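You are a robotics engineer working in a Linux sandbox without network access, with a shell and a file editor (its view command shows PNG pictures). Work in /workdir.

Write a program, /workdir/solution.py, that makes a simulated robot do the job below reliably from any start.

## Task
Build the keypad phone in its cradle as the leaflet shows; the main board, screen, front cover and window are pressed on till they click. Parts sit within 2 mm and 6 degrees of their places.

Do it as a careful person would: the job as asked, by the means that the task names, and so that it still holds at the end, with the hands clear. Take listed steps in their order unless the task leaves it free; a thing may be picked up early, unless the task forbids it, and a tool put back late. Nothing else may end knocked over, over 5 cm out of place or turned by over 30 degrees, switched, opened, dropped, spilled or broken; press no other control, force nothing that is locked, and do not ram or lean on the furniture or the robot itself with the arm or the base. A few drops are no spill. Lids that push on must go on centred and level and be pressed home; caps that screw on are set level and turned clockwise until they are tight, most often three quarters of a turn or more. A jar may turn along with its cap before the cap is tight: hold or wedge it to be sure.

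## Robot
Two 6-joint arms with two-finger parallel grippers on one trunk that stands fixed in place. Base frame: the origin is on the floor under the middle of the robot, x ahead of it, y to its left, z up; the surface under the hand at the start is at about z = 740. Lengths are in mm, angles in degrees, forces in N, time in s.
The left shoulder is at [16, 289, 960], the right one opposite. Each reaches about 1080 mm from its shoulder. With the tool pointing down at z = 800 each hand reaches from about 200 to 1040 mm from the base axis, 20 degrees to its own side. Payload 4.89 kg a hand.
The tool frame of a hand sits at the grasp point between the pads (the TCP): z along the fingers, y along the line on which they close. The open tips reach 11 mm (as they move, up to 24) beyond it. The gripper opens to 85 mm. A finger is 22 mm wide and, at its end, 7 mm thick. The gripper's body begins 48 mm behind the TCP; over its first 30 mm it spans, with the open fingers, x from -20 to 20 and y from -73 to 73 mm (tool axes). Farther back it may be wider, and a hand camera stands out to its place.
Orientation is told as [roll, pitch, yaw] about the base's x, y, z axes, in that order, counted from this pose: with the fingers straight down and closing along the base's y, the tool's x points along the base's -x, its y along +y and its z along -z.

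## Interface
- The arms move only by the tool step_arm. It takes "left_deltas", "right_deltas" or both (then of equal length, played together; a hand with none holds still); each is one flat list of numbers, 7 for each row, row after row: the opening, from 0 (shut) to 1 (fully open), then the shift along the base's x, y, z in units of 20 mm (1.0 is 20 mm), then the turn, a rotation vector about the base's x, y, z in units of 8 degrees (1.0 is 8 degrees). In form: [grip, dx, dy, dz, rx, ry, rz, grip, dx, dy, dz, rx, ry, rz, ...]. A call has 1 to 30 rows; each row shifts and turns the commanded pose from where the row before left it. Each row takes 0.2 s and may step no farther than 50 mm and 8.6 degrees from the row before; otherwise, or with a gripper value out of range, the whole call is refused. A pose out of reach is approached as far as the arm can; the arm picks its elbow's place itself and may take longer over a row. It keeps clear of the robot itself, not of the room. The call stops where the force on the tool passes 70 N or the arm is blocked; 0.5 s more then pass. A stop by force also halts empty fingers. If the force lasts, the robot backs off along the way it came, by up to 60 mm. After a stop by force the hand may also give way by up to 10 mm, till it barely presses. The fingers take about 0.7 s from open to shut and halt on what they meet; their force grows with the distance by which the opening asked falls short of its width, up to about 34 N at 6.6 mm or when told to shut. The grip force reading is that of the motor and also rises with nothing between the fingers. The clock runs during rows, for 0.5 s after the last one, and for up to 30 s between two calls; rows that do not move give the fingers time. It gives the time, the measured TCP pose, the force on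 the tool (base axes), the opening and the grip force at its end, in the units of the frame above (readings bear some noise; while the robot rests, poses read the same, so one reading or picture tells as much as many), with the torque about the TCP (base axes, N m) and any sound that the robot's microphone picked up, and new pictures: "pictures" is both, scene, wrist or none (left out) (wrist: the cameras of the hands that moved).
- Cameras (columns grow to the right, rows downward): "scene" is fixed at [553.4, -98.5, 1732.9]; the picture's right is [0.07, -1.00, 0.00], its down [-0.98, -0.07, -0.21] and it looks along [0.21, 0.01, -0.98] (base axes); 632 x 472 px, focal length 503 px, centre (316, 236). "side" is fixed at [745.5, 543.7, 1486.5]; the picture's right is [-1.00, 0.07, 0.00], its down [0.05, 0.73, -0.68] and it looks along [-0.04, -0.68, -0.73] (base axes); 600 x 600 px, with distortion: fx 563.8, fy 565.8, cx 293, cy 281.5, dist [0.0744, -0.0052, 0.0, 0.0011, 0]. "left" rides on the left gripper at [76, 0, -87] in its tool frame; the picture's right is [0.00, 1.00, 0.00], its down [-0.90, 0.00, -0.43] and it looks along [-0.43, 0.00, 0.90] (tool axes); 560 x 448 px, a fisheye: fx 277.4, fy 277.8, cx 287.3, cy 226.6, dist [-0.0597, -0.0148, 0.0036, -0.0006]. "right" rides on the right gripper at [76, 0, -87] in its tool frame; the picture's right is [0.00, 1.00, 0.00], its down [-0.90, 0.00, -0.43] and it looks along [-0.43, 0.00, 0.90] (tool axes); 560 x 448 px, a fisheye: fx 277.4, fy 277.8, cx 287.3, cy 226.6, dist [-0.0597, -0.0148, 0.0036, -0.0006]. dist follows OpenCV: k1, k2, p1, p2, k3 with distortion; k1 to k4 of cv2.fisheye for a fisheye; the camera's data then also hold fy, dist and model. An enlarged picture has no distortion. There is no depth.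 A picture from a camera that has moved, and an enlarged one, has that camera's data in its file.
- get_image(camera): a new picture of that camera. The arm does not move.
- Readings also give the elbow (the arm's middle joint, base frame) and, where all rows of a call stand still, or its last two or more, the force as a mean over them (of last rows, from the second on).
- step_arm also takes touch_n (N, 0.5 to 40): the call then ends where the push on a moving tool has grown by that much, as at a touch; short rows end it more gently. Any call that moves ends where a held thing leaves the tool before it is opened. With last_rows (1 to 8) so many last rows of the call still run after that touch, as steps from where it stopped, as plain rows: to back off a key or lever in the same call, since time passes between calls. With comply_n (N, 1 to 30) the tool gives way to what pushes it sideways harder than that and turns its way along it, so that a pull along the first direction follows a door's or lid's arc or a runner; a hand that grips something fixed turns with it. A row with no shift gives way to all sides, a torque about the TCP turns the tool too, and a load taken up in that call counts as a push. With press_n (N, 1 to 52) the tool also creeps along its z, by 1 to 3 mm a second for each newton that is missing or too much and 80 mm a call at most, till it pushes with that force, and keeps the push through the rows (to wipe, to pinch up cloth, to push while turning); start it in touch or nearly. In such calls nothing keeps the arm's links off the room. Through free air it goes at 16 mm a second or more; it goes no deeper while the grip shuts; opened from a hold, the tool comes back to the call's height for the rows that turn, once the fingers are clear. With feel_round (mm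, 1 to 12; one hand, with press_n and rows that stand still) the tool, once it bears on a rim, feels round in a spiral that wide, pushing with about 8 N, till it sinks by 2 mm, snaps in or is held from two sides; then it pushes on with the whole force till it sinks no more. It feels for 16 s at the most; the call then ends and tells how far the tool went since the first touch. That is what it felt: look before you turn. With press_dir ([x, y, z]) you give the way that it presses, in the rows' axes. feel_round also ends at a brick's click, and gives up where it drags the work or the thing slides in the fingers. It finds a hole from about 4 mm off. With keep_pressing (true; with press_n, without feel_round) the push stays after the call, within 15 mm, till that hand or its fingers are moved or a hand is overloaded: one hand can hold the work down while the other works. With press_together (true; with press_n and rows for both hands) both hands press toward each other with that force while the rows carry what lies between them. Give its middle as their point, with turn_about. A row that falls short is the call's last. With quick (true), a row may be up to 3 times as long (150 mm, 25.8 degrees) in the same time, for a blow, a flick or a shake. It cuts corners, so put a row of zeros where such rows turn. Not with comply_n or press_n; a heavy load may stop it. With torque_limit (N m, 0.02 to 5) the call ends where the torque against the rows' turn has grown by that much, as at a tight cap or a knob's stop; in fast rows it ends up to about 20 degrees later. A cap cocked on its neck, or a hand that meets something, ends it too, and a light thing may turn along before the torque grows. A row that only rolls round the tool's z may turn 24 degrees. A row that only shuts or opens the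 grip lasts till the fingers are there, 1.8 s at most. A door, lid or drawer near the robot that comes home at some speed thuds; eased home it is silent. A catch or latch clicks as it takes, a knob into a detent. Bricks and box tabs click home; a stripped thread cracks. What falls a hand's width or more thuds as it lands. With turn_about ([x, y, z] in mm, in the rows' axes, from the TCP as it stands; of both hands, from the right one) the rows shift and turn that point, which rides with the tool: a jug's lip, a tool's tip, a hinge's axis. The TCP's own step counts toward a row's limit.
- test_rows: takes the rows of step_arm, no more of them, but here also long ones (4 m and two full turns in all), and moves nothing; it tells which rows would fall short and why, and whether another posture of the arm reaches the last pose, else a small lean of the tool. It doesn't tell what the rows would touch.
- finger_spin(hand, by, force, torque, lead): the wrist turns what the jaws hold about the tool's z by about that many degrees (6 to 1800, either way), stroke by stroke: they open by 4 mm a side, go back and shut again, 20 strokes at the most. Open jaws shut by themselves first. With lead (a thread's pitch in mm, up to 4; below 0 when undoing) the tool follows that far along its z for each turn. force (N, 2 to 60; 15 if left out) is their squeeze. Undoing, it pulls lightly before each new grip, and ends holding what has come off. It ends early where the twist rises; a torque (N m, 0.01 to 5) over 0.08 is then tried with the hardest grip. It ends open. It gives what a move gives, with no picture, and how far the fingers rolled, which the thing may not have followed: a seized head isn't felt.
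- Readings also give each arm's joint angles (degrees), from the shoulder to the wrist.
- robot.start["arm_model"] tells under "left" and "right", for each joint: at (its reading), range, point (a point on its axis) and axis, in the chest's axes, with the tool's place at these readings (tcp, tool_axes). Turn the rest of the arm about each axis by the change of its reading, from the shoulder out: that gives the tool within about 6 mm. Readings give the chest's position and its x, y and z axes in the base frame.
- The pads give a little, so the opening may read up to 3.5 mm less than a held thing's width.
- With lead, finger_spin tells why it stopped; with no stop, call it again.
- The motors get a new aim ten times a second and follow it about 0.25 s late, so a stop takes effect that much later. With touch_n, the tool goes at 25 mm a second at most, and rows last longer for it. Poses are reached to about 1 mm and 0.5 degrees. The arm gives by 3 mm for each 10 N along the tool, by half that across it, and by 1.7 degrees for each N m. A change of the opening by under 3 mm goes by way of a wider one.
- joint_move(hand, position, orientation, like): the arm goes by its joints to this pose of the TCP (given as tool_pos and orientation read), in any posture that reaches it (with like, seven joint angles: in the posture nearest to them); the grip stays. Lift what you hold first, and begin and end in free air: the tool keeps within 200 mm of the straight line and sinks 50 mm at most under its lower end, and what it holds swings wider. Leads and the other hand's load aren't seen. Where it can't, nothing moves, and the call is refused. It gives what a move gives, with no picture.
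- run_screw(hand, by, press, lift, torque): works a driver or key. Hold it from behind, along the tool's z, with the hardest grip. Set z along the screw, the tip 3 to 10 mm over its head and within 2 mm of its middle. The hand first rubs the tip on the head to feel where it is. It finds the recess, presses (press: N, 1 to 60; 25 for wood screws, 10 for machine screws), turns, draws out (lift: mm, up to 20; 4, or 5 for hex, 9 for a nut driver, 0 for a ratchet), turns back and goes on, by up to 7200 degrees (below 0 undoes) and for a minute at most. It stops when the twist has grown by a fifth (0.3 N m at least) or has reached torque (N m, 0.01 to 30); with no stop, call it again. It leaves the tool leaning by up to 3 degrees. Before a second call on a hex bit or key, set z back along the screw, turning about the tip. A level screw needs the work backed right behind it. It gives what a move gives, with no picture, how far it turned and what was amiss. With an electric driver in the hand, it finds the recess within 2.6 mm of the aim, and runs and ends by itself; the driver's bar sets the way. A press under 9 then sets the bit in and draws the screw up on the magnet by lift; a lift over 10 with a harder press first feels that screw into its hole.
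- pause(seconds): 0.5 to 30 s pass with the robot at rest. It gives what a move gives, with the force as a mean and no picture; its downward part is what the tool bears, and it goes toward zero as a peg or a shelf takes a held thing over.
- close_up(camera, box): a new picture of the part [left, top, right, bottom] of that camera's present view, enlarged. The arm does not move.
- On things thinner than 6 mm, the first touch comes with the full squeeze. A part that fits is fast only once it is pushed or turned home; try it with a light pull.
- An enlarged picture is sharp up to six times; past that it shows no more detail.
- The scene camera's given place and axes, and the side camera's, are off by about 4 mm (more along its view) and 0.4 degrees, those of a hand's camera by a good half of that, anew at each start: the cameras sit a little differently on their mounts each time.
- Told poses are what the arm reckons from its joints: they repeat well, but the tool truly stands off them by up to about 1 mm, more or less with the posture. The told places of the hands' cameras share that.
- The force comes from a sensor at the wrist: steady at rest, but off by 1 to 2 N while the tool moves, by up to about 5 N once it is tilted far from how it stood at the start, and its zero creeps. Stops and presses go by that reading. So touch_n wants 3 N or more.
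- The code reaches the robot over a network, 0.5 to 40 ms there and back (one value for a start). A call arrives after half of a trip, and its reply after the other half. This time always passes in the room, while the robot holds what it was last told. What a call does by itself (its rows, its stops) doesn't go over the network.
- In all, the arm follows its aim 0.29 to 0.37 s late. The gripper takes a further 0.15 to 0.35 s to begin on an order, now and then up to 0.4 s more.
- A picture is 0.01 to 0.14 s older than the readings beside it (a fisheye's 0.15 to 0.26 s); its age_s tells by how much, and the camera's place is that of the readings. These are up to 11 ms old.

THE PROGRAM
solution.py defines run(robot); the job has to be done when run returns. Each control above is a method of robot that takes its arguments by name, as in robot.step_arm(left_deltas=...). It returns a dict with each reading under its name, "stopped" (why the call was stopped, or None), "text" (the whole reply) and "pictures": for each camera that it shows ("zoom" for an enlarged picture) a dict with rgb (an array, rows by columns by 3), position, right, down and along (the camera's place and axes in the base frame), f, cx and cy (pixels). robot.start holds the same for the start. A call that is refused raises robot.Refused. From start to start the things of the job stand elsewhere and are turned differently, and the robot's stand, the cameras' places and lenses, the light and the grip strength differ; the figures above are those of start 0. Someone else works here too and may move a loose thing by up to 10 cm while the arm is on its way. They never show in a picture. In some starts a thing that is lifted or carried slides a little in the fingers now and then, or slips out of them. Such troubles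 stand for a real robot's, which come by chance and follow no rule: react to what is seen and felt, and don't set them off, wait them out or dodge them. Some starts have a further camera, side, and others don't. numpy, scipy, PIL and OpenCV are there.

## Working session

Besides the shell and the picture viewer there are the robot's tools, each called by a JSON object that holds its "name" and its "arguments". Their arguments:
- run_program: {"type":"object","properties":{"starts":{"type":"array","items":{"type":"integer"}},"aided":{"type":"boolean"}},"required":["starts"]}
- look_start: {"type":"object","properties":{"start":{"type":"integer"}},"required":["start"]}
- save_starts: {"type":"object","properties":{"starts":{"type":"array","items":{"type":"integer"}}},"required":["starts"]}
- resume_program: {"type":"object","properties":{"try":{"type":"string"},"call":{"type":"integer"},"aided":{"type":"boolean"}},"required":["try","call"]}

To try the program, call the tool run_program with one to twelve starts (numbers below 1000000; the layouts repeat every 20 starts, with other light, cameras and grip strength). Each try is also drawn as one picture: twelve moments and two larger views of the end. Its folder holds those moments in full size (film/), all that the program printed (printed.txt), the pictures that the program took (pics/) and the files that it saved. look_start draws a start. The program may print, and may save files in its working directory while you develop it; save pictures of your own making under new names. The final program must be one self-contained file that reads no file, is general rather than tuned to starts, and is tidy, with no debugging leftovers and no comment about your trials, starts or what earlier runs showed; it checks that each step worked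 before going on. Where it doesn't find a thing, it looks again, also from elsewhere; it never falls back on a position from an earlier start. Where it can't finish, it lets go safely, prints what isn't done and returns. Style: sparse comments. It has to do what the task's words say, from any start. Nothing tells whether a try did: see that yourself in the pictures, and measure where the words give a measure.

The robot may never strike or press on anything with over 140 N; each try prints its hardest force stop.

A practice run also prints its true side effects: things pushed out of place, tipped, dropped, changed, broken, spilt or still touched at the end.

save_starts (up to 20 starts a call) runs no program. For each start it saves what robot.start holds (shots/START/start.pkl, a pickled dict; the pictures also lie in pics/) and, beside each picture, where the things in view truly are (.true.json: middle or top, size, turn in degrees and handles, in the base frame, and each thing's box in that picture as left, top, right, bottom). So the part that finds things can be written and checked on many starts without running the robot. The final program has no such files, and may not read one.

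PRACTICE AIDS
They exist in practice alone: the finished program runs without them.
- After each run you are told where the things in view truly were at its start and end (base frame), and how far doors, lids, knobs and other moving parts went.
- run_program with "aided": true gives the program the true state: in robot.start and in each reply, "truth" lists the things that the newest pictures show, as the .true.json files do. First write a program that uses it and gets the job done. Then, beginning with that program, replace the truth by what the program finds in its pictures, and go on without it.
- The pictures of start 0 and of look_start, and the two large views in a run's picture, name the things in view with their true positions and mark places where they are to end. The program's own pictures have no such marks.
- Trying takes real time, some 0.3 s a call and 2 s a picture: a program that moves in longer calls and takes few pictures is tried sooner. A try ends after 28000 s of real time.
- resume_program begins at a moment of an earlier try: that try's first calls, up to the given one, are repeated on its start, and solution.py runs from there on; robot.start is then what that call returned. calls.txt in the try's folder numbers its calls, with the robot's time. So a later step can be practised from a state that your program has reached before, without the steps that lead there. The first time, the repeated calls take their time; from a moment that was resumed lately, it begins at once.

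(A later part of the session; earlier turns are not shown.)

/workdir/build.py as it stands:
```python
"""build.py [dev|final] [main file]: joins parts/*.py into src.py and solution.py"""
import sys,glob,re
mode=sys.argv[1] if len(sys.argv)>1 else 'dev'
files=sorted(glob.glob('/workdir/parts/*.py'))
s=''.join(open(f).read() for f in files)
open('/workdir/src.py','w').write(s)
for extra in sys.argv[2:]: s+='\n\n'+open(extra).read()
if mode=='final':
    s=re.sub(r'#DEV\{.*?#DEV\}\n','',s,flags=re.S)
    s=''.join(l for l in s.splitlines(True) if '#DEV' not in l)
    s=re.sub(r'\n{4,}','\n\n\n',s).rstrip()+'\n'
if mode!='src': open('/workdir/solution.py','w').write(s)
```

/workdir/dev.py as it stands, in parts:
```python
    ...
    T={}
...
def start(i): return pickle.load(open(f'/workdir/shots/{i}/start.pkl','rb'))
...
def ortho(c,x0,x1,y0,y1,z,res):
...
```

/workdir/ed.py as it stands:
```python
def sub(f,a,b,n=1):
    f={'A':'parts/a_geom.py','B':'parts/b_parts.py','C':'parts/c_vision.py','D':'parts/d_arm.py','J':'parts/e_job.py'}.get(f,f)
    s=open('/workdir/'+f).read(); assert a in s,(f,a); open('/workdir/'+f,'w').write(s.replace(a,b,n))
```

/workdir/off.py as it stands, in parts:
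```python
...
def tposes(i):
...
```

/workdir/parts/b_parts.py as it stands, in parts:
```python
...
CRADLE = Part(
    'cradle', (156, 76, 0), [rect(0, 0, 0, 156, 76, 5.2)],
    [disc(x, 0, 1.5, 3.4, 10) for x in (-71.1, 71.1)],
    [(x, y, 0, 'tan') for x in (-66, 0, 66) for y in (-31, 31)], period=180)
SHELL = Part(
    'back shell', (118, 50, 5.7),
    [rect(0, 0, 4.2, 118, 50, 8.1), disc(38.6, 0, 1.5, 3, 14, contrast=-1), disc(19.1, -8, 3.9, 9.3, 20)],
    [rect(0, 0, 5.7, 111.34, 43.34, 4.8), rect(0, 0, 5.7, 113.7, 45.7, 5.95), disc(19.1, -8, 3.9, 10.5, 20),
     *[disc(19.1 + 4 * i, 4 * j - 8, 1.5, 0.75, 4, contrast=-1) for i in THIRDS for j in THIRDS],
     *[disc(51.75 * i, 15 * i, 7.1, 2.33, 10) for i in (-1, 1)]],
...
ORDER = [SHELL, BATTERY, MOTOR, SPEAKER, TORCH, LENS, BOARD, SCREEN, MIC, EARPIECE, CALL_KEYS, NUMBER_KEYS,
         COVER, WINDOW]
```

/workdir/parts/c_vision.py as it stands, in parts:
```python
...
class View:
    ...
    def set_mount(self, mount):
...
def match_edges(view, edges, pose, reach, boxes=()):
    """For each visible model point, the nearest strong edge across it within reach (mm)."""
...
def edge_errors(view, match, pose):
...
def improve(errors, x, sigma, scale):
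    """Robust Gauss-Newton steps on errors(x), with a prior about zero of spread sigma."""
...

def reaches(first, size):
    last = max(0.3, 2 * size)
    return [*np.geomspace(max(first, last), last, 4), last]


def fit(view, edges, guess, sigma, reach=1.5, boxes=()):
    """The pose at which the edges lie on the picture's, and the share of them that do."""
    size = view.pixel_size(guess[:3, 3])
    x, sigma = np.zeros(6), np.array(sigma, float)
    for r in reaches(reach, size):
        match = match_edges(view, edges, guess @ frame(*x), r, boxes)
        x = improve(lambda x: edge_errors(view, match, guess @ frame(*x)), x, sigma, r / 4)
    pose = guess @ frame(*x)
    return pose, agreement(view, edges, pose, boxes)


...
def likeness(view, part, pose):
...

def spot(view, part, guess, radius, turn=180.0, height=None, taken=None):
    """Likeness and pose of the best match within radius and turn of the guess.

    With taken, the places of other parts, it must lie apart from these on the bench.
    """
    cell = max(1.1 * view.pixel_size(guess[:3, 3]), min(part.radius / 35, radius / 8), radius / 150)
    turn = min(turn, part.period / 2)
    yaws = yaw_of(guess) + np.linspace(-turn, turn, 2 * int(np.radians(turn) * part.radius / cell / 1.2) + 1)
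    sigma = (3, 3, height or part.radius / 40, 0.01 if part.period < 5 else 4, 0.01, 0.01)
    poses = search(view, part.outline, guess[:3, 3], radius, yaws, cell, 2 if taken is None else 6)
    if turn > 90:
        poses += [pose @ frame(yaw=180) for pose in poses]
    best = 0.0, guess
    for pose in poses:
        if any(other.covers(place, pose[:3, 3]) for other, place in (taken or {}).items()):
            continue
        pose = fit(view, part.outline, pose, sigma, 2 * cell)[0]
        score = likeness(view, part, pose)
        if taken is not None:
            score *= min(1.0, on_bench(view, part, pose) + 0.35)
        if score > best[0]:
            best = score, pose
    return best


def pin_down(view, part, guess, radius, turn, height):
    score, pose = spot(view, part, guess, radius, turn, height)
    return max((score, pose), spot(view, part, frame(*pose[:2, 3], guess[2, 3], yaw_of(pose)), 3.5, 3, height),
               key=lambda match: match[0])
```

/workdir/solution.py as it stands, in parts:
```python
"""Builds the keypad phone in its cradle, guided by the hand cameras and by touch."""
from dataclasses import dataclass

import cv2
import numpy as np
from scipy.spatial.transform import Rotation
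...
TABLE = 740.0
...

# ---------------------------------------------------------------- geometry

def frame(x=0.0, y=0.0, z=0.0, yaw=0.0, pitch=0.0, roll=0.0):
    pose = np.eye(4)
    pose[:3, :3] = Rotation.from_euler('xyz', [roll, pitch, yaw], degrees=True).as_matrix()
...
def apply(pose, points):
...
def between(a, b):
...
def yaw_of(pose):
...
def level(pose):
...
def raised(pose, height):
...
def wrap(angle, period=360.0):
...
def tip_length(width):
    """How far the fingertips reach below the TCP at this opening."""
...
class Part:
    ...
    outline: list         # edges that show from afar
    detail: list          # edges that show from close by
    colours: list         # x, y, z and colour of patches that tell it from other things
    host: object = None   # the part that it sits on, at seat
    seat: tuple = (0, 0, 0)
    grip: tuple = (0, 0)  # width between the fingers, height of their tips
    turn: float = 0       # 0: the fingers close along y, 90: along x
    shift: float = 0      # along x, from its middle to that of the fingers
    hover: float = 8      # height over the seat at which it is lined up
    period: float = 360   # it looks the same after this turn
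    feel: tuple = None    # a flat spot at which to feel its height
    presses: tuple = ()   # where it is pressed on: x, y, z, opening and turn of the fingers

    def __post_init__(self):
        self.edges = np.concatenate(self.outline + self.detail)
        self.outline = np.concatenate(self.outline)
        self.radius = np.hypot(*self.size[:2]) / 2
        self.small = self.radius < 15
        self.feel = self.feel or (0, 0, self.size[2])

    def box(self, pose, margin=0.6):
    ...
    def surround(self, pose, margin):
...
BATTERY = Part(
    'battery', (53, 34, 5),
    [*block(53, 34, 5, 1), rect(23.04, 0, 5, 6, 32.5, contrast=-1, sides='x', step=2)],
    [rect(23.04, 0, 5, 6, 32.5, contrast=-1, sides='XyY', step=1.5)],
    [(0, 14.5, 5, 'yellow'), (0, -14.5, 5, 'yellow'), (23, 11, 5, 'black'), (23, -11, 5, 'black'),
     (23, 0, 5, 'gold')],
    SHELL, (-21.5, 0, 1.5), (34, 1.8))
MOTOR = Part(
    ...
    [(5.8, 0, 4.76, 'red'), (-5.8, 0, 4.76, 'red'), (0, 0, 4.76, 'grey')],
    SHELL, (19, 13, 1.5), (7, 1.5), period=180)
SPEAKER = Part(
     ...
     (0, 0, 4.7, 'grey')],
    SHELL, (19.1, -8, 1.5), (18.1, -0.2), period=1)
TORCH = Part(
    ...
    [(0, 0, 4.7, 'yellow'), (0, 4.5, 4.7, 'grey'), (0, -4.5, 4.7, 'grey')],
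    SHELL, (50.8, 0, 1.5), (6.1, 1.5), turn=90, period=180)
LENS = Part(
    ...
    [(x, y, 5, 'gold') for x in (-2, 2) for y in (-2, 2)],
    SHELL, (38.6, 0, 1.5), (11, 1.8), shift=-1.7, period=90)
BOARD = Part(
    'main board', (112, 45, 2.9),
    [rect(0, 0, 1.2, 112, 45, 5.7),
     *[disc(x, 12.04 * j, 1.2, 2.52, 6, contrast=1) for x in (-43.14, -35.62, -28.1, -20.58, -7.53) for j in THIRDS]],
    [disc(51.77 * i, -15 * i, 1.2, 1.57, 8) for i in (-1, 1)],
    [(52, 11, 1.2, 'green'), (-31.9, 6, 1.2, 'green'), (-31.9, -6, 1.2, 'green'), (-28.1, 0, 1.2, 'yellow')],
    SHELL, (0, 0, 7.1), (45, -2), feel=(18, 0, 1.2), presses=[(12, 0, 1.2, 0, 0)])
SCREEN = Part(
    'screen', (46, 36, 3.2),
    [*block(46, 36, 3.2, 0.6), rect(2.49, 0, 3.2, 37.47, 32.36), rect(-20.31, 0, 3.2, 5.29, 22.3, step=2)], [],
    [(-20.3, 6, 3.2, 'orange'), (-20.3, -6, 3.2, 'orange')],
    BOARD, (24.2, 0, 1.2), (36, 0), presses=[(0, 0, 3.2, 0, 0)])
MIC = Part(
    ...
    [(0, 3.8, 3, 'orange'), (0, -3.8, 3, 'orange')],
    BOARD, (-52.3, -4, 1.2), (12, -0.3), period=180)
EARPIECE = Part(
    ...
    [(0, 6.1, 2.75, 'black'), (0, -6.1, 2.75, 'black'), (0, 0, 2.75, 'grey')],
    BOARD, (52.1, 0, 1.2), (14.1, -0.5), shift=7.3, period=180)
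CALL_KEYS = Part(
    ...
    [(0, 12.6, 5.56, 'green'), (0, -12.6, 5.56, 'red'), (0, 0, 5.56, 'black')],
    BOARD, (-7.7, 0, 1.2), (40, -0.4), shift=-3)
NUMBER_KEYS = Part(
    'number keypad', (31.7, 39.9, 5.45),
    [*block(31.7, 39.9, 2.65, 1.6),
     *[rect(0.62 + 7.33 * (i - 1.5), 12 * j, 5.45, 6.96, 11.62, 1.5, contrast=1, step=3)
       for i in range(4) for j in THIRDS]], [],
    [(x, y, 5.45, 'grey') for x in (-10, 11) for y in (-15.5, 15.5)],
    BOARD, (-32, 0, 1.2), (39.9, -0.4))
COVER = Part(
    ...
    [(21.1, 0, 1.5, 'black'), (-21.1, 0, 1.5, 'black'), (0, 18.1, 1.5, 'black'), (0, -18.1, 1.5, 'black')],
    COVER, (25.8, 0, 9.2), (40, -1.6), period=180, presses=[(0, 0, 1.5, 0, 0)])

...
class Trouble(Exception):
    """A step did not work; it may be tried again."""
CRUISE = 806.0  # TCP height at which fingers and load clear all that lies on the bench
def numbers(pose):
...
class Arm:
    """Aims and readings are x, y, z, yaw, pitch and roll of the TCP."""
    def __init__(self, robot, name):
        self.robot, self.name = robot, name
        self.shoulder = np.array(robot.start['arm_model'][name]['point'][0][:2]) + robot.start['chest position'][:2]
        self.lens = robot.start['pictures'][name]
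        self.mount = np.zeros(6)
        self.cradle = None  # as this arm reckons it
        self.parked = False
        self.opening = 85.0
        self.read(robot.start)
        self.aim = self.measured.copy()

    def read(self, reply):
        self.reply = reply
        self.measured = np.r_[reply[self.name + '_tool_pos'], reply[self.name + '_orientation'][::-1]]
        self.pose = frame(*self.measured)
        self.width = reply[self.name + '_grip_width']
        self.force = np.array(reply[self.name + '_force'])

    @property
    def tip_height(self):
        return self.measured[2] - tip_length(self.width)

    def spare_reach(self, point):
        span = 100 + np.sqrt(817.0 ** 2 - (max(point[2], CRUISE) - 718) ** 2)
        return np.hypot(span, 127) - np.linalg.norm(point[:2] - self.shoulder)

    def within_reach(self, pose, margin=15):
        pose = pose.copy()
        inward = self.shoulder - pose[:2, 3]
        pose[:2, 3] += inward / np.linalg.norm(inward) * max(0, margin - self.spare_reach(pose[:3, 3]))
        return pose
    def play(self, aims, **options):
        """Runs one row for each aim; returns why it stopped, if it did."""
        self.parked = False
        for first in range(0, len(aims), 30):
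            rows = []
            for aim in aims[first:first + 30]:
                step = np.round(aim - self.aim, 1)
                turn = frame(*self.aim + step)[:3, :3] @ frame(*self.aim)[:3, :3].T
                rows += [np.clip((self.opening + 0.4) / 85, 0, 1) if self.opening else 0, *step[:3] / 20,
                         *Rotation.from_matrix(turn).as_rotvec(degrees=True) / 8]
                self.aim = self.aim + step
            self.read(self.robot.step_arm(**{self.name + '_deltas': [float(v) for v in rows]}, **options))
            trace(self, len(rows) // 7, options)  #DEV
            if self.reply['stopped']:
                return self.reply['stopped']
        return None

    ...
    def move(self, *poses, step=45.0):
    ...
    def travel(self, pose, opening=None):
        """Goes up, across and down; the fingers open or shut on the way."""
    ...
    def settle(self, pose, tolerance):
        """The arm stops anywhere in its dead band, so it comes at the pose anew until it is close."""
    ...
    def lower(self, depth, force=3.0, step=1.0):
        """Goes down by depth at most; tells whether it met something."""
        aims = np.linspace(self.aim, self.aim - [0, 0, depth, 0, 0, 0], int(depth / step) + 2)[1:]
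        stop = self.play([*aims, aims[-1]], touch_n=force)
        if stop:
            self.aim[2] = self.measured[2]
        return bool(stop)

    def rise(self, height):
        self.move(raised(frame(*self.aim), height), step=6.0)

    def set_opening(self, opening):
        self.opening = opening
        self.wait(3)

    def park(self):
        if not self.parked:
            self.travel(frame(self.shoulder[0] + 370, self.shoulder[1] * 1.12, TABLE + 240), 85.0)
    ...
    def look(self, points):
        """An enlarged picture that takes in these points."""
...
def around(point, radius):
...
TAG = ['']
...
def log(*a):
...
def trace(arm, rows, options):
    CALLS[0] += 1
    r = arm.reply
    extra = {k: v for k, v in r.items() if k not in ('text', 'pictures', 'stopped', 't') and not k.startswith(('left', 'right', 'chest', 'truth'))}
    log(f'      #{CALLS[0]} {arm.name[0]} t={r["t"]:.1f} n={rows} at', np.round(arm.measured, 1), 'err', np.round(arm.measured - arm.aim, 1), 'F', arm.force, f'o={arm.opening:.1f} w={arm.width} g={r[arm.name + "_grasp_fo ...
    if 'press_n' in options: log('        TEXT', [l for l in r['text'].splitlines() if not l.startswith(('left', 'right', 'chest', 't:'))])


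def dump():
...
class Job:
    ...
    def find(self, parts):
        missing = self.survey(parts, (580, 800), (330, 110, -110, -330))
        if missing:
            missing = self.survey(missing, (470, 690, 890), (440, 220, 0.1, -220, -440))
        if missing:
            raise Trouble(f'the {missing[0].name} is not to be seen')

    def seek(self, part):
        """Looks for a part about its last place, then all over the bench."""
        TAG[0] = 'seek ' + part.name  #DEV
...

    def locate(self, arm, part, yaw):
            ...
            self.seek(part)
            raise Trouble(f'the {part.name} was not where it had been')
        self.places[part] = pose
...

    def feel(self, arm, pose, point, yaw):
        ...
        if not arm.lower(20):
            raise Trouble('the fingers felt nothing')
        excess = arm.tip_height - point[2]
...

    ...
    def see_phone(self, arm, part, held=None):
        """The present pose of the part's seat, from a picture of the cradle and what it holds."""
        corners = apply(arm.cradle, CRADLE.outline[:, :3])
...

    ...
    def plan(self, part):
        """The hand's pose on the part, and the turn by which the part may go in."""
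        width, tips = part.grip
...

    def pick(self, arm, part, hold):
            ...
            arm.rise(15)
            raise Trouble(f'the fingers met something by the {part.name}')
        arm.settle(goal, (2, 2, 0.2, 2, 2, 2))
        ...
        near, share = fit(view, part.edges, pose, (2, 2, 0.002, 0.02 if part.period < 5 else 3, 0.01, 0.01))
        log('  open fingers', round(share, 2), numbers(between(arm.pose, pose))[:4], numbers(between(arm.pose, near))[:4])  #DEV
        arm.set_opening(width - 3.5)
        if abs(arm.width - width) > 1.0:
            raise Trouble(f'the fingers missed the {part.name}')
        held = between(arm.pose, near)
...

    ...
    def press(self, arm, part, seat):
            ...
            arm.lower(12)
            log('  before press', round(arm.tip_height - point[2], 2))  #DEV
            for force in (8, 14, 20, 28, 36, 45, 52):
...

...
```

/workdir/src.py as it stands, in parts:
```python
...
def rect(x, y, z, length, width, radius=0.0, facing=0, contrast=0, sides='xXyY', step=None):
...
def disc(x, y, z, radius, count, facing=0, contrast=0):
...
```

```bash
cd /workdir && python3 - <<'E'
from ed import sub
sub('B',"rect(0, 0, 4.2, 118, 50, 8.1), disc(38.6, 0, 1.5, 3, 14, contrast=-1), disc(19.1, -8, 3.9, 9.3, 20)]","rect(0, 0, 4.2, 118.4, 50.25, 8.1), disc(38.7, 0, 1.5, 3, 14, contrast=-1), disc(19.1, -8, 3.9, 9.35, 20)]")
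sub('B',"rect(0, 0, 5.7, 111.34, 43.34, 4.8), rect(0, 0, 5.7, 113.7, 45.7, 5.95)","rect(0, 0, 5.7, 111.6, 43.5, 4.8), rect(0, 0, 5.7, 114, 45.8, 6)")
sub('B',"1.5, 0.75, 4, contrast","1.5, 0.65, 4, contrast")
sub('B',"disc(51.75 * i, 15 * i, 7.1, 2.33, 10)","disc(52.1 * i, 15.1 * i, 6.8, 2.35, 10)")
sub('B',"(50.8, 0, 1.5)","(51, 0, 1.5)")
sub('B',"(38.6, 0, 1.5), (11","(38.7, 0, 1.5), (11")
E
python3 build.py src; ls *.pkl runs/016_start0; python3 - <<'E'
from off import *
import dev
sh=np.array([(60,420),(60,-420)])
st=dev.start(0); print([np.array(st['arm_model'][n]['point'][0][:2])+st['chest position'][:2] for n in('left','right')])
def spare(p,s): 
    span=100+np.sqrt(817.**2-(806-718)**2); return np.hypot(span,127)-np.linalg.norm(p[:2]-s)
sh=[np.array(st['arm_model'][n]['point'][0][:2])+st['chest position'][:2] for n in('left','right')]
for i in range(20):
    T=tposes(i); st=dev.start(i)
    c=st['pictures']['scene']; o=dev.ortho(c,500,1000,-300,300,752,1.)
    hsv=cv2.cvtColor(o,cv2.COLOR_RGB2HSV); m=((hsv[...,0]>14)&(hsv[...,0]<34)&(hsv[...,1]>35)&(hsv[...,2]>90)).astype(np.float32)
    sc=cv2.boxFilter(m,-1,(156,76))-cv2.boxFilter(m,-1,(186,106))*.8; v,u=np.unravel_index(sc.argmax(),sc.shape); cr=np.array([1000-v,300-u])
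    out=[]
    for p in ORDER:
        if p not in T: continue
        x=0;h=p
        while h is not CRADLE: x+=h.seat[0]; h=h.host
        seat=cr+(0,-x); b=max(min(spare(T[p][:3,3],s),spare(seat,s)) for s in sh)
        if b<25: out.append(f'{p.name}:{b:.0f}')
    print(i,cr,[round(spare(cr,s)) for s in sh],'shell',T[SHELL][:2,3] if SHELL in T else None,*out)
E
```

```text
cal6.pkl
shellfit.pkl
shellfit2.pkl

runs/016_start0:
calls.txt
film
film.png
log.txt
pics
printed.txt
shots.pkl
solution.py
[array([ 60.1, 420. ]), array([  60.1, -420. ])]
0 [786 -99] [29, 127] shell [677. -52.] loudspeaker:17 torch lamp:22
1 [738 -89] [73, 167] shell [634. -55.]
2 [635 -31] [190, 227] shell [542. -49.]
3 [692  10] [168, 157] shell [584.  42.]
4 [687  19] [177, 156] shell [551.  46.]
5 [677 -39] [152, 196] shell [ 528. -116.]
6 [633   8] [215, 206] shell [499. -11.]
7 [729 -71] [91, 167] shell [ 618. -103.]
8 [744 -41] [96, 139] shell [591.   2.]
9 [741   9] [126, 116] shell [650.   3.]
10 [698 109] [211, 92] shell [561. 116.]
11 [676  71] [213, 133] shell [777. 119.]
12 [789  63] [109, 47] shell [885.  53.] back shell:18 screen:11 call keypad:25
13 [747  57] [144, 85] shell [615.  10.]
14 [744  64] [150, 83] shell [620.  37.]
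15 [693  60] [193, 127] shell [572.  61.]
16 [740  60] [152, 89] shell [610.   3.]
17 [745 114] [171, 53] shell [915. 119.] back shell:15
18 [788   6] [84, 78] shell [661.  88.]
19 [852 109] [70, -31] shell [725. 157.] screen:-18 call keypad:-36
```

```bash
cd /workdir && for p in battery 'torch lamp' 'vibration motor'; do grep -B5 "DOWN $p" runs/022*/log.txt | cut -c1-140; done
```

```text
      #92 l t=188.0 n=7 at [690.9  31.6 786.2  89.8   0.2   0.6] err [-0.2  0.5 -0.2 -0.  -0.   0. ] F [ 0.5  0.5 -0.6] o=30.5 w=34.0 g=9.4 
      #93 l t=189.9 n=7 at [690.9  30.6 786.   89.8   0.2   0.6] err [-0.2 -0.4 -0.4 -0.  -0.   0. ] F [ 0.   0.1 -0.5] o=30.5 w=34.0 g=9.0 
      #94 l t=191.9 n=7 at [691.   30.6 786.8  89.8   0.2   0.6] err [-0.1 -0.5  0.3 -0.  -0.   0.1] F [-0.1  0.3 -0.2] o=30.5 w=34.0 g=9.0 
      #95 l t=193.9 n=7 at [691.   30.9 786.6  89.8   0.2   0.6] err [-0.  -0.2  0.2 -0.  -0.1  0.1] F [-0.3  0.  -0.3] o=30.5 w=34.0 g=9.3 
      #96 l t=196.3 n=12 at [690.4  30.9 780.9  89.8   0.2   0.7] err [-0.6 -0.2  4.5 -0.  -0.1  0.2] F [-0.3  0.1  1.1] o=30.5 w=34.0 g=8.9
  DOWN battery True [ 0.16 -0.75  2.47 -0.03  0.08 -0.16] tips 2.0 F [-0.3  0.1  1.1]
  correction [-0.23 -0.06 -0.06  0.24  0.13  0.31]
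      #178 l t=326.9 n=7 at [690.3 -41.1 787.4  -0.1  -0.2  -0.2] err [ 0.3  0.1  0.3 -0.2 -0.2 -0.3] F [-0.1  0.   0.1] o=2.6 w=5.9 g=30.6 
      #179 l t=328.9 n=7 at [690.3 -41.3 787.3   0.4  -0.1  -0.2] err [ 0.3 -0.1  0.1  0.2 -0.  -0.3] F [-0.4 -0.2 -0.3] o=2.6 w=5.9 g=30.7 
      #180 l t=330.9 n=7 at [689.8 -41.2 787.1  -0.1  -0.2   0.3] err [-0.1  0.   0.  -0.2 -0.1  0.2] F [ 0.1  0.1 -0.1] o=2.6 w=5.9 g=31.1 
      #181 l t=333.1 n=12 at [689.7 -40.9 781.7  -0.1  -0.1   0.3] err [-0.2  0.3  4.6 -0.2 -0.   0.1] F [-0.5  0.4  0.8] o=2.6 w=5.9 g=30.7
  DOWN torch lamp True [-0.44 -0.26  2.56 -0.24  0.19  0.03] tips 1.69 F [-0.5  0.4  0.8]
  phone: cradle 1.0 [-0.1  -0.08  0.   -0.04  0.   -0.  ]
  phone: back shell 0.58 [-0.03 -0.12  0.    0.04  0.   -0.  ]
  correction [-0.17 -0.54 -0.16  0.02 -0.17  0.16]
      #121 l t=236.1 n=7 at [703.1  -8.3 787.4 -89.9   0.2  -0.1] err [ 0.2  0.   0.2 -0.   0.2 -0.2] F [-0.3  0.2 -0.5] o=3.5 w=6.8 g=27.7 
      #122 l t=238.5 n=12 at [702.7  -8.5 781.2 -89.9   0.2  -0.1] err [-0.2 -0.2  4.  -0.   0.2 -0.2] F [-0.2 -0.2  0.3] o=3.5 w=6.8 g=28.1
  DOWN vibration motor True [ 0.1  -0.33  1.95 -0.02  0.17 -0.16] tips 1.74 F [-0.2 -0.2  0.3]
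```

```bash
cd /workdir && python3 - <<'E'
from ed import sub
sub('B',"""    hover: float = 8      # height over the seat at which it is lined up
""","""    hover: float = 8      # height over the seat at which it is lined up
    drop: float = 0.5     # height at which it is let go, before the fingers meet a rim
""")
sub('B',"(34, 1.8))","(34, 1.8), drop=2.7)")
sub('B',"(7, 1.5), period","(7, 1.5), drop=2.7, period")
sub('B',"(18.1, -0.2), period","(18.1, -0.2), drop=4.6, period")
sub('B',"(6.1, 1.5), turn=90,","(6.1, 1.5), turn=90, drop=2.9,")
sub('B',"shift=-1.7, period","shift=-1.7, drop=3.3, period")
sub('B',"(45, -2),","(45, -2), drop=0.9,")
sub('B',"(36, 0),","(36, 0), drop=2,")
sub('B',"(12, -0.3),","(12, -0.3), drop=2.3,")
sub('B',"shift=7.3,","shift=7.3, drop=3.4,")
sub('B',"shift=-3)","shift=-3, drop=2.4)")
sub('B',"(39.9, -0.4))","(39.9, -0.4), drop=2.4)")
sub('B',"(40, -1.6),","(40, -1.6), drop=2.6,")
sub('B',"""        self.feel = self.feel or""","""        self.turning = 0.02 if self.period < 5 else 3.0  # how far a fit may turn it
        self.feel = self.feel or""")
sub('C',"""def spot(view, part, guess, radius, turn=180.0, height=None, taken=None):""","""def spot(view, part, guess, radius, turn=180.0, height=None, taken=None, lean=False):""")
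sub('C',"""    With taken, the places of other parts, it must lie apart from these on the bench.
""","""    With taken, the places of other parts, it must lie apart from these on the bench. With lean, it may lie aslant.
""")
sub('C',"0.01 if part.period < 5 else 4, 0.01, 0.01)","part.turning, 0.01, 0.01)")
sub('C',"""        score = likeness(view, part, pose)
        if taken""","""        score = likeness(view, part, pose)
        if lean and not part.small and score < 0.8:
            aslant = fit(view, part.edges, pose, (3, 3, 5, 3, 8, 8), 3.0)[0]
            score, pose = max((score, pose), (likeness(view, part, aslant) - 0.1, aslant), key=first)
        if taken""")
s=open('parts/c_vision.py').read()
s=s[:s.index('def pin_down')]+'''def pin_down(view, part, guess, radius, turn, height, lean=False):
    """A coarse search, then a fine one that tells neighbouring edges apart."""
    coarse = spot(view, part, guess, radius, turn, height, lean=lean)
    guess = frame(*coarse[1][:2, 3], guess[2, 3], yaw_of(coarse[1]))
    return max(coarse, spot(view, part, guess, 3.5, 3, height, lean=lean), key=first)


'''
s=s.replace("def reaches(first, size):\n    last = max(0.3, 2 * size)\n    return [*np.geomspace(max(first, last), last, 4), last]\n\n\n","")
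s=s.replace("    for r in reaches(reach, size):\n","    least = max(0.3, 2 * size)\n    for r in (*np.geomspace(max(reach, least), least, 4), least):\n")
open('parts/c_vision.py','w').write(s)
sub('A',"import cv2\n","import cv2\n")
sub('A',"from dataclasses import dataclass\n","from dataclasses import dataclass\nfrom operator import itemgetter\n")
sub('A',"\n\n\n# ---------------------------------------------------------------- geometry","\n\nfirst = itemgetter(0)\n\n\n# ---------------------------------------------------------------- geometry")
sub('D',"for first in range(0, len(aims), 30):","for start in range(0, len(aims), 30):")
sub('D',"aims[first:first + 30]","aims[start:start + 30]")
sub('D',"""        self.parked = False
        self.opening = 85.0
""","""        self.parked = False
        self.opening = 85.0
        self.held = None    # the pose of the part in the hand
""")
sub('D',"""    def spare_reach(""","""    @property
    def gripping(self):
        return self.opening > 0 and self.width > self.opening + 1.5 and self.reply[self.name + '_grasp_force'] > 2.5

    def spare_reach(""")
sub('D',"""        if stop:
            self.aim[2] = self.measured[2]
        return bool(stop)
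""","""        if stop:
            self.aim[2] = self.measured[2]
        return bool(stop)

    def push(self, force, aims):
        stop = self.play(aims, press_n=force)
        self.aim[2] = self.measured[2]
        return stop

    @property
    def clicked(self):
        return 'click' in self.reply['text']
""")
E
cat > parts/e_job.py <<'E'
# ---------------------------------------------------------------- the job

FOUND = 0.45  # the least likeness at which a thing counts as seen


class Job:
    def __init__(self, robot):
        self.arms = [Arm(robot, 'left'), Arm(robot, 'right')]
        self.arm = self.arms[0]           # the one at work; the other is parked
        self.places = {}                  # where each thing was last seen
        self.seats = {CRADLE: np.eye(4)}  # the built parts, in the cradle's frame

    def use(self, arm):
        for other in self.arms:
            if other is not arm:
                other.park()
        self.arm = arm

    def nearest_arm(self, point):
        return max(self.arms, key=lambda arm: arm.spare_reach(point))

    def seat_of(self, part):
        return self.seats[part.host] @ frame(*part.seat)

    # ------------------------------------------------------------ finding things

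    def overlook(self, place, radius):
        self.use(self.nearest_arm(place[:3, 3]))
        self.arm.travel(self.arm.within_reach(frame(*place[:3, 3] + (-40, 0, 1.5 * radius))), 85.0)
        return self.arm.look(around(place[:3, 3], radius))

    def others(self, part):
        return {other: place for other, place in self.places.items() if other is not part and other not in self.seats}

    def survey(self, parts, xs, ys):
        TAG[0] = 'survey'  #DEV
        tiles = [frame(x, y, TABLE + 7, -90) for y in ys for x in xs]
        views = [self.overlook(tile, 190) for tile in tiles]
        missing = []
        for part in parts:
            matches = [spot(view, part, tile, 125, taken=self.others(part)) for view, tile in zip(views, tiles)]
            score, pose = max(matches, key=first)
            log('  seen', part.name, np.sort([m[0] for m in matches])[::-1][:4], numbers(pose)[:4])  #DEV
            if score > FOUND:
                self.places[part] = pose
            else:
                missing.append(part)
        return missing

    def find(self, parts):
        missing = self.survey(parts, (580, 800), (330, 110, -110, -330))
        if missing:
            missing = self.survey(missing, (470, 690, 890), (440, 220, 0.1, -220, -440))
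        if missing:
            raise Trouble(f'the {missing[0].name} is not to be seen')

    def seek(self, part):
        """Looks for a part about its last place, then all over the bench."""
        TAG[0] = 'seek ' + part.name  #DEV
        last = self.places[part]
        for x, y in ((0, 0), (0, 1), (0, -1), (-1, 0), (1, 0), (1, 1), (-1, 1), (-1, -1), (1, -1)):
            tile = frame(last[0, 3] + 90 * x, last[1, 3] + 110 * y, TABLE + 8, yaw_of(last))
            view, radius = self.overlook(tile, 100), 100 - part.radius / 2
            score, pose = spot(view, part, tile, radius, height=3, taken=self.others(part), lean=True)
            if score < FOUND + 0.1 and x == y == 0:
                score, pose = spot(view, part, raised(tile, 6), radius, height=4, lean=True)
            log('  seek', part.name, round(score, 2), numbers(pose))  #DEV
            if score > FOUND + 0.1:
                self.places[part] = pose
                return
        self.find([part])

    def locate(self, part, yaw):
        """A close look at a part; if it is not there, it is sought before the step is given up."""
        TAG[0] = 'locate ' + part.name  #DEV
        arm, last = self.arm, level(self.places[part])
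        arm.travel(arm.within_reach(frame(*last[:2, 3], CRUISE, yaw) @ frame(40)), 0.0 if part.small else 60.0)
        view = arm.look(part.surround(last, 12))
        score, pose = pin_down(view, part, last, 12, 12, 4.0, lean=part is not CRADLE)
        log('  locate', part.name, round(score, 2), numbers(pose), 'moved', numbers(between(last, pose))[:4])  #DEV
        if score < FOUND:
            self.seek(part)
            raise Trouble(f'the {part.name} was not where it had been')
        self.places[part] = pose
        return view

    def feel(self, point, yaw, force=3.0):
        """How much higher than this point the shut fingers touch."""
        self.arm.travel(frame(*point[:2], point[2] + 9 + tip_length(0), yaw), 0.0)
        if not self.arm.lower(20, force):
            raise Trouble('the fingers felt nothing')
        return self.arm.tip_height - point[2]

    def calibrate(self, arm):
        """Finds how the hand's camera sits, from a touch on the cradle and from views round it."""
        views, matches = [], []
        for yaw in (-90, 90, 0):
            self.use(arm)
            views.append(self.locate(CRADLE, yaw))
            arm.move(arm.within_reach(frame(*self.places[CRADLE][:2, 3], CRUISE - 10, yaw) @ frame(15)))
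            views[-1] = arm.look(CRADLE.surround(self.places[CRADLE], 2))
            pose = fit(views[-1], CRADLE.edges, self.places[CRADLE], (3, 3, 3, 3, 1, 1))[0]
            matches.append(match_edges(views[-1], CRADLE.edges, pose, 0.4))
        pose = self.places[CRADLE]
        pose = raised(pose, self.feel(pose[:3, 3], 0))

        def errors(x):
            for view in views:
                view.set_mount(x[6:])
            return np.concatenate([edge_errors(v, m, pose @ frame(*x[:6])) for v, m in zip(views, matches)])

        x = np.zeros(12)
        for scale in (4, 1, 0.25):
            x = improve(errors, x, np.array([9, 9, 0.002, 5, 0.01, 0.01, 4, 4, 4, 0.002, 0.4, 0.4]), scale)
        log('CAL', arm.name, 'mount', x[6:], 'pose', numbers(pose @ frame(*x[:6])), 'median', np.median(np.abs(errors(x))).round(3))  #DEV
        if np.median(np.abs(errors(x))) > 0.3:
            raise Trouble('the views of the cradle do not agree')
        arm.mount = x[6:]
        arm.cradle = self.places[CRADLE] = level(pose @ frame(*x[:6]))

    def see_phone(self, part):
        """The present pose of the part's seat, from a picture of the cradle and what it holds."""
        arm = self.arm
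        cradle, hosts = arm.cradle, [part.host]
        seat = cradle @ self.seat_of(part)
        corners = CRADLE.surround(cradle, 1)
        view = arm.look(corners[np.linalg.norm(corners - seat[:3, 3], axis=1) < 105])
        while hosts[0] is not CRADLE:
            hosts.insert(0, hosts[0].host)
        top = part.box(seat if arm.held is None else arm.pose @ arm.held, 1.2)
        for host in hosts:
            later = [*self.seats][[*self.seats].index(host) + 1:]
            boxes = [top] + [other.box(cradle @ self.seats[other]) for other in later]
            guess = cradle @ self.seats[host]
            sigma = (1, 1, 0.01, 0.5, 0.02, 0.02) if host is CRADLE else (0.3, 0.3, 0.002, 0.2, 0.002, 0.002)
            pose, share = fit(view, host.edges, guess, sigma, 2.0 if host is CRADLE else 1.0, boxes)
            log('  phone:', host.name, round(share, 2), numbers(between(guess, pose))[:4])  #DEV
            if host is CRADLE:
                cradle = pose
            elif share > 0.4:
                change = between(cradle, pose) @ np.linalg.inv(self.seats[host])
                self.seats.update({other: change @ self.seats[other] for other in (host, *later)})
        return cradle @ self.seat_of(part), view

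    def see_hold(self, part):
        arm = self.arm
        view = arm.look(part.surround(arm.pose @ arm.held, 6))
        spread, tilt = (0.4, 1.5) if part.turn else (1.5, 0.4), 0.3 if part.small else 1.0
        sigma = (*spread, 0.03, part.turning / 6, tilt, tilt)
        fits = [(*fit(view, part.edges, arm.pose @ frame(x) @ arm.held, sigma, 1.0), x) for x in (0, -1.5, 1.5, -3, 3)]
        pose, share, _ = max(fits, key=lambda match: match[1] - 0.03 * abs(match[2]))
        log('  in hand', round(share, 2), numbers(between(arm.pose, pose) @ np.linalg.inv(frame(yaw=yaw_of(arm.held)))) - (*arm.held[:3, 3], 0, 0, 0), 'w', arm.width, arm.reply[arm.name + '_grasp_force'])  #DEV
        if share > 0.5:
            arm.held = between(arm.pose, pose)

    def inspect(self, part):
        """Where the part lies, in the frame of its seat; None if it is not there."""
        TAG[0] = 'inspect ' + part.name  #DEV
        arm = self.arm
        seat = arm.cradle @ self.seat_of(part)
        arm.travel(arm.within_reach(frame(*seat[:2, 3], CRUISE, arm.aim[3]) @ frame(30)), 85.0)
        seat, view = self.see_phone(part)
        edges = part.edges[part.edges[:, 5] == 0]
        sigma = (1, 1, 0.05, part.turning, 0.1, 0.1)
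        guesses = seat, pin_down(view, part, seat, 6, 8, 0.01)[1]
        pose, share = max((fit(view, edges, guess, sigma, 1.0) for guess in guesses), key=itemgetter(1))
        log('  INSPECT', part.name, round(share, 2), round(likeness(view, part, pose), 2), numbers(between(seat, pose))[[0, 1, 3]])  #DEV
        self.places[part] = pose
        return between(seat, pose) if share > 0.45 else None

    # ------------------------------------------------------------ handling

    def plan(self, part):
        """The hand's pose on the part, and the turn by which the part may go in."""
        width, tips = part.grip
        phone, lying = yaw_of(self.places[CRADLE]), yaw_of(self.places[part])
        options = []
        for half in (0, 180):
            for turn in (0, 180) if part.period < 360 else (0,):
                yaws = wrap(np.array([lying, phone + turn]) + part.turn + half)
                cost = np.abs(yaws).max() // 125 * 10 + turn / 60 + (wrap(half + turn) != 0) * np.sign(part.seat[0])
                cost += np.abs(yaws[0]) / 200
                shift = part.shift if turn == 0 else -part.shift
                options.append((cost, frame(shift, 0, tips + tip_length(width), part.turn + half), turn))
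        return min(options, key=first)[1:]

    def pick(self, part, hold):
        arm, width = self.arm, part.grip[0]
        view = self.locate(part, yaw_of(self.places[part] @ hold))
        pose = self.places[part]
        excess = self.feel(apply(pose, part.feel), yaw_of(pose @ hold))
        arm.rise(8)
        sight = pose[:3, 3] - view.eye
        pose = frame(*sight * excess / sight[2]) @ pose
        sigma = (2, 2, 0.002, part.turning, 0.01, 0.01)
        pose, share = fit(view, part.edges, pose, sigma)
        log('  felt', round(excess, 2), 'pose', numbers(pose), round(share, 2))  #DEV
        self.places[part] = pose
        goal = pose @ hold
        arm.opening = width + 9
        arm.move(raised(frame(*arm.aim), 2), goal @ frame(z=part.size[2] + 4), step=10)
        grounded = arm.lower(arm.aim[2] - goal[2, 3], step=2.0)
        if not grounded:
            arm.settle(goal, (2, 2, 0.25, 2, 2, 2))
        elif arm.measured[2] > goal[2, 3] + 2.5:
            raise Trouble(f'the fingers met something by the {part.name}')
        pose, share = fit(arm.look(part.surround(pose, 4)), part.edges, pose, sigma)
        held = between(arm.pose, pose)
        log('  open fingers', round(share, 2), numbers(held), 'grounded' * grounded)  #DEV
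        arm.set_opening(width - (5 if grounded else 3.5))
        if not arm.gripping:
            raise Trouble(f'the fingers missed the {part.name}')
        arm.held = frame(held[0, 3], 0, held[2, 3], -yaw_of(hold))
        arm.rise(12)

    def release(self, part):
        self.arm.held = None
        self.arm.set_opening(part.grip[0] + 1.5)
        self.arm.rise(14)

    def place(self, part, turn):
        TAG[0] = 'place ' + part.name  #DEV
        arm, above = self.arm, frame(0, 0, part.hover, turn)
        arm.travel(arm.cradle @ self.seat_of(part) @ above @ np.linalg.inv(arm.held))
        self.see_hold(part)
        seat = self.see_phone(part)[0]
        goal = seat @ above @ np.linalg.inv(arm.held)
        log('  correction', numbers(between(arm.pose, goal)))  #DEV
        angle = np.degrees(0.2 / part.radius)
        arm.settle(goal, (0.2, 0.2, 1, angle, 2 * angle, 2 * angle))
        touched = arm.lower(part.hover - part.drop)
        log('  DOWN', part.name, touched, numbers(between(seat @ frame(yaw=turn), arm.pose @ arm.held)), 'F', arm.force)  #DEV
        if not arm.gripping:
            raise Trouble(f'the {part.name} slipped')
        self.release(part)
        return seat

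    def click(self, part, seat):
        arm = self.arm
        for x, y, z, opening, turn in part.presses:
            point = apply(seat, (x, y, z))
            arm.travel(frame(*point[:2], point[2] + 8 + tip_length(opening), arm.aim[3]), opening)
            arm.lower(12)
            log('  before press', round(arm.tip_height - point[2], 2), arm.clicked)  #DEV
            for force in (8, 14, 20, 28, 36, 45, 52):
                arm.push(force, [arm.aim] * 6)
                log('  press', force, round(arm.tip_height - point[2], 2), arm.force, arm.clicked)  #DEV
                if arm.clicked:
                    break
            arm.rise(8)
            log('  after press', round(self.feel(point, arm.aim[3]), 2))  #DEV
            arm.rise(8)

    def secure(self, part, seat):
        """Presses the part home, and makes sure that it is."""
        arm = self.arm
        if part.presses:
            self.click(part, seat)
        else:
            excess = self.feel(apply(seat, np.add(part.feel, (part.shift, 0, 0))), arm.aim[3], 6.0)
            arm.rise(8)
            log('  TAP', part.name, round(excess, 2))  #DEV
        off = self.inspect(part)
        if off is None:
            raise Trouble(f'the {part.name} is not in its seat')
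        self.seats[part] = self.seat_of(part) @ frame(*off[:2, 3], 0, yaw_of(off))

    def recover(self, part):
        """Frees the hand, and finds the part again if it has fallen."""
        arm = self.arm
        arm.aim = arm.measured.copy()
        if arm.held is not None and arm.gripping:
            goal = self.places[part] @ np.linalg.inv(arm.held)
            arm.travel(raised(goal, 6))
            arm.lower(6)
            self.release(part)
        elif arm.held is not None:
            self.places[part], arm.held = arm.pose @ arm.held, None
            self.seek(part)
        else:
            arm.rise(15)

    def fit_in(self, part):
        log('PART', part.name)  #DEV
        if part not in self.places:
            self.places[part] = self.kit
            self.seek(part)
        hold, turn = self.plan(part)
        points = [self.places[part][:3, 3], (self.places[CRADLE] @ self.seat_of(part))[:3, 3]]
        able = [arm for arm in self.arms if arm.cradle is not None]
        self.use(max(able, key=lambda arm: min(map(arm.spare_reach, points))))
        self.pick(part, hold)
        self.secure(part, self.place(part, turn))

    def persist(self, step, part):
        for _ in range(5):
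            try:
                return step(part)
            except Trouble as trouble:
                print(f'{trouble}; trying again')
                log('TROUBLE', trouble)  #DEV
                self.recover(part)
        raise Trouble(f'the {part.name} would not go in')

    def build(self):
        self.find([CRADLE] + [part for part in ORDER if not part.small])
        self.places[CRADLE] = self.places[CRADLE] @ frame(yaw=180 * (wrap(yaw_of(self.places[CRADLE])) > 0))
        if abs(wrap(yaw_of(self.places[NUMBER_KEYS]) - yaw_of(self.places[SCREEN]))) > 90:
            self.places[NUMBER_KEYS] = self.places[NUMBER_KEYS] @ frame(yaw=180)
        middle = (self.places[BATTERY] + self.places[BOARD])[:3, 3] / 2
        self.kit = frame(*middle, yaw_of(self.places[BATTERY]))
        for arm in self.arms:
            if arm.spare_reach(self.places[CRADLE][:3, 3]) > 5:
                self.calibrate(arm)
        for part in ORDER:
            self.persist(self.fit_in, part)


def run(robot):
    job = Job(robot)
    try:
        job.build()
    except Trouble as trouble:
        print(trouble)
    finally:
        dump()  #DEV
    for arm in job.arms:
        arm.park()
E
python3 build.py dev; python3 -m pyflakes solution.py 2>&1 | head
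```

```text
python3.13: No module named pyflakes
```

{"name": "run_program", "arguments": {"starts": [3]}}

```text
start 3: the program crashed; ended at 476 s after 259 calls; force stops 0; side effects: none; picture: runs/023_start3/film.png
truly, at the start (base frame, mm): back shell middle [584.0, 42.0, 745.0], turned -39.0 degrees; slim battery middle [723.0, 245.0, 754.0], turned -97.0 degrees; round loudspeaker middle [669.0, 290.0, 754.0], turned -97.0 degrees; vibration motor middle [664.0, 252.0, 754.0], turned -97.0 degrees; square camera middle [659.0, 212.0, 754.0], turned -97.0 degrees; torch lamp middle [619.0, 296.0, 754.0], turned -97.0 degrees; earpiece middle [614.0, 258.0, 753.0], turned -97.0 degrees; microphone middle [609.0, 218.0, 753.0], turned -97.0 degrees; number keypad middle [668.0, -177.0, 754.0], turned -106.0 degrees; call keypad middle [719.0, -273.0, 754.0], turned -106.0 degrees; main board middle [552.0, 266.0, 752.0], turned -97.0 degrees; small screen middle [738.0, -206.0, 753.0], turned -106.0 degrees; front cover middle [579.0, -189.0, 749.0], turned -106.0 degrees; screen window middle [649.0, -243.0, 752.0], turned -106.0 degrees; fascia parts board middle [649.0, -209.0, 745.0], turned -106.0 degrees; charge display middle [655.0, 435.0, 754.0], turned -90.0 degrees
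truly, at the end (base frame, mm): back shell middle [690.0, 10.0, 757.0], turned -90.0 degrees; slim battery middle [689.0, 32.0, 756.0], turned -90.0 degrees; round loudspeaker middle [682.0, -8.0, 756.0], turned -89.0 degrees; vibration motor middle [702.0, -9.0, 756.0], turned -90.0 degrees; square camera middle [689.0, -28.0, 756.0], turned -90.0 degrees; torch lamp middle [689.0, -40.0, 756.0], turned -89.0 degrees; earpiece middle [614.0, 258.0, 753.0], turned -97.0 degrees; number keypad middle [668.0, -177.0, 754.0], turned -106.0 degrees; call keypad middle [719.0, -273.0, 754.0], turned -106.0 degrees; main board middle [690.0, 10.0, 761.0], turned -90.0 degrees; small screen middle [738.0, -206.0, 753.0], turned -106.0 degrees; front cover middle [579.0, -189.0, 749.0], turned -106.0 degrees; screen window middle [649.0, -243.0, 752.0], turned -106.0 degrees; button cap middle [588.0, 465.0, 756.0], turned -90.0 degrees; charging board middle [655.0, 497.0, 758.0], turned -90.0 degrees; charge display middle [655.0, 435.0, 754.0], turned -90.0 degrees
the left arm did not get there (stopped in row 7 (left hand): the held thing left the tool; the commanded pose is now the measured one); trying again
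the left arm did not get there (it fell short); trying again
the left arm did not get there (it fell short)
Traceback (most recent call last):
  File "solution.py", line 972, in run
    arm.park()
    ~~~~~~~~^^
  File "solution.py", line 587, in park
    self.travel(frame(self.shoulder[0] + 370, self.shoulder[1] * 1.12, TABLE + 240), 85.0)
    ~~~~~~~~~~~^^^^^^^^^^^^^^^^^^^^^^^^^^^^^^^^^^^^^^^^^^^^^^^^^^^^^^^^^^^^^^^^^^^^^^^^^^^
  File "solution.py", line 548, in travel
    self.move(raised(here, top - here[2, 3]), raised(pose, top - pose[2, 3]), pose)
    ~~~~~~~~~^^^^^^^^^^^^^^^^^^^^^^^^^^^^^^^^^^^^^^^^^^^^^^^^^^^^^^^^^^^^^^^^^^^^^^
  File "solution.py", line 541, in move
    self.follow(aims[1:])
    ~~~~~~~~~~~^^^^^^^^^^
  File "solution.py", line 532, in follow
    raise Trouble(f'the {self.name} arm did not get there ({stop or "it fell short"})')
<run_path>.Trouble: the left arm did not get there (it fell short)
```

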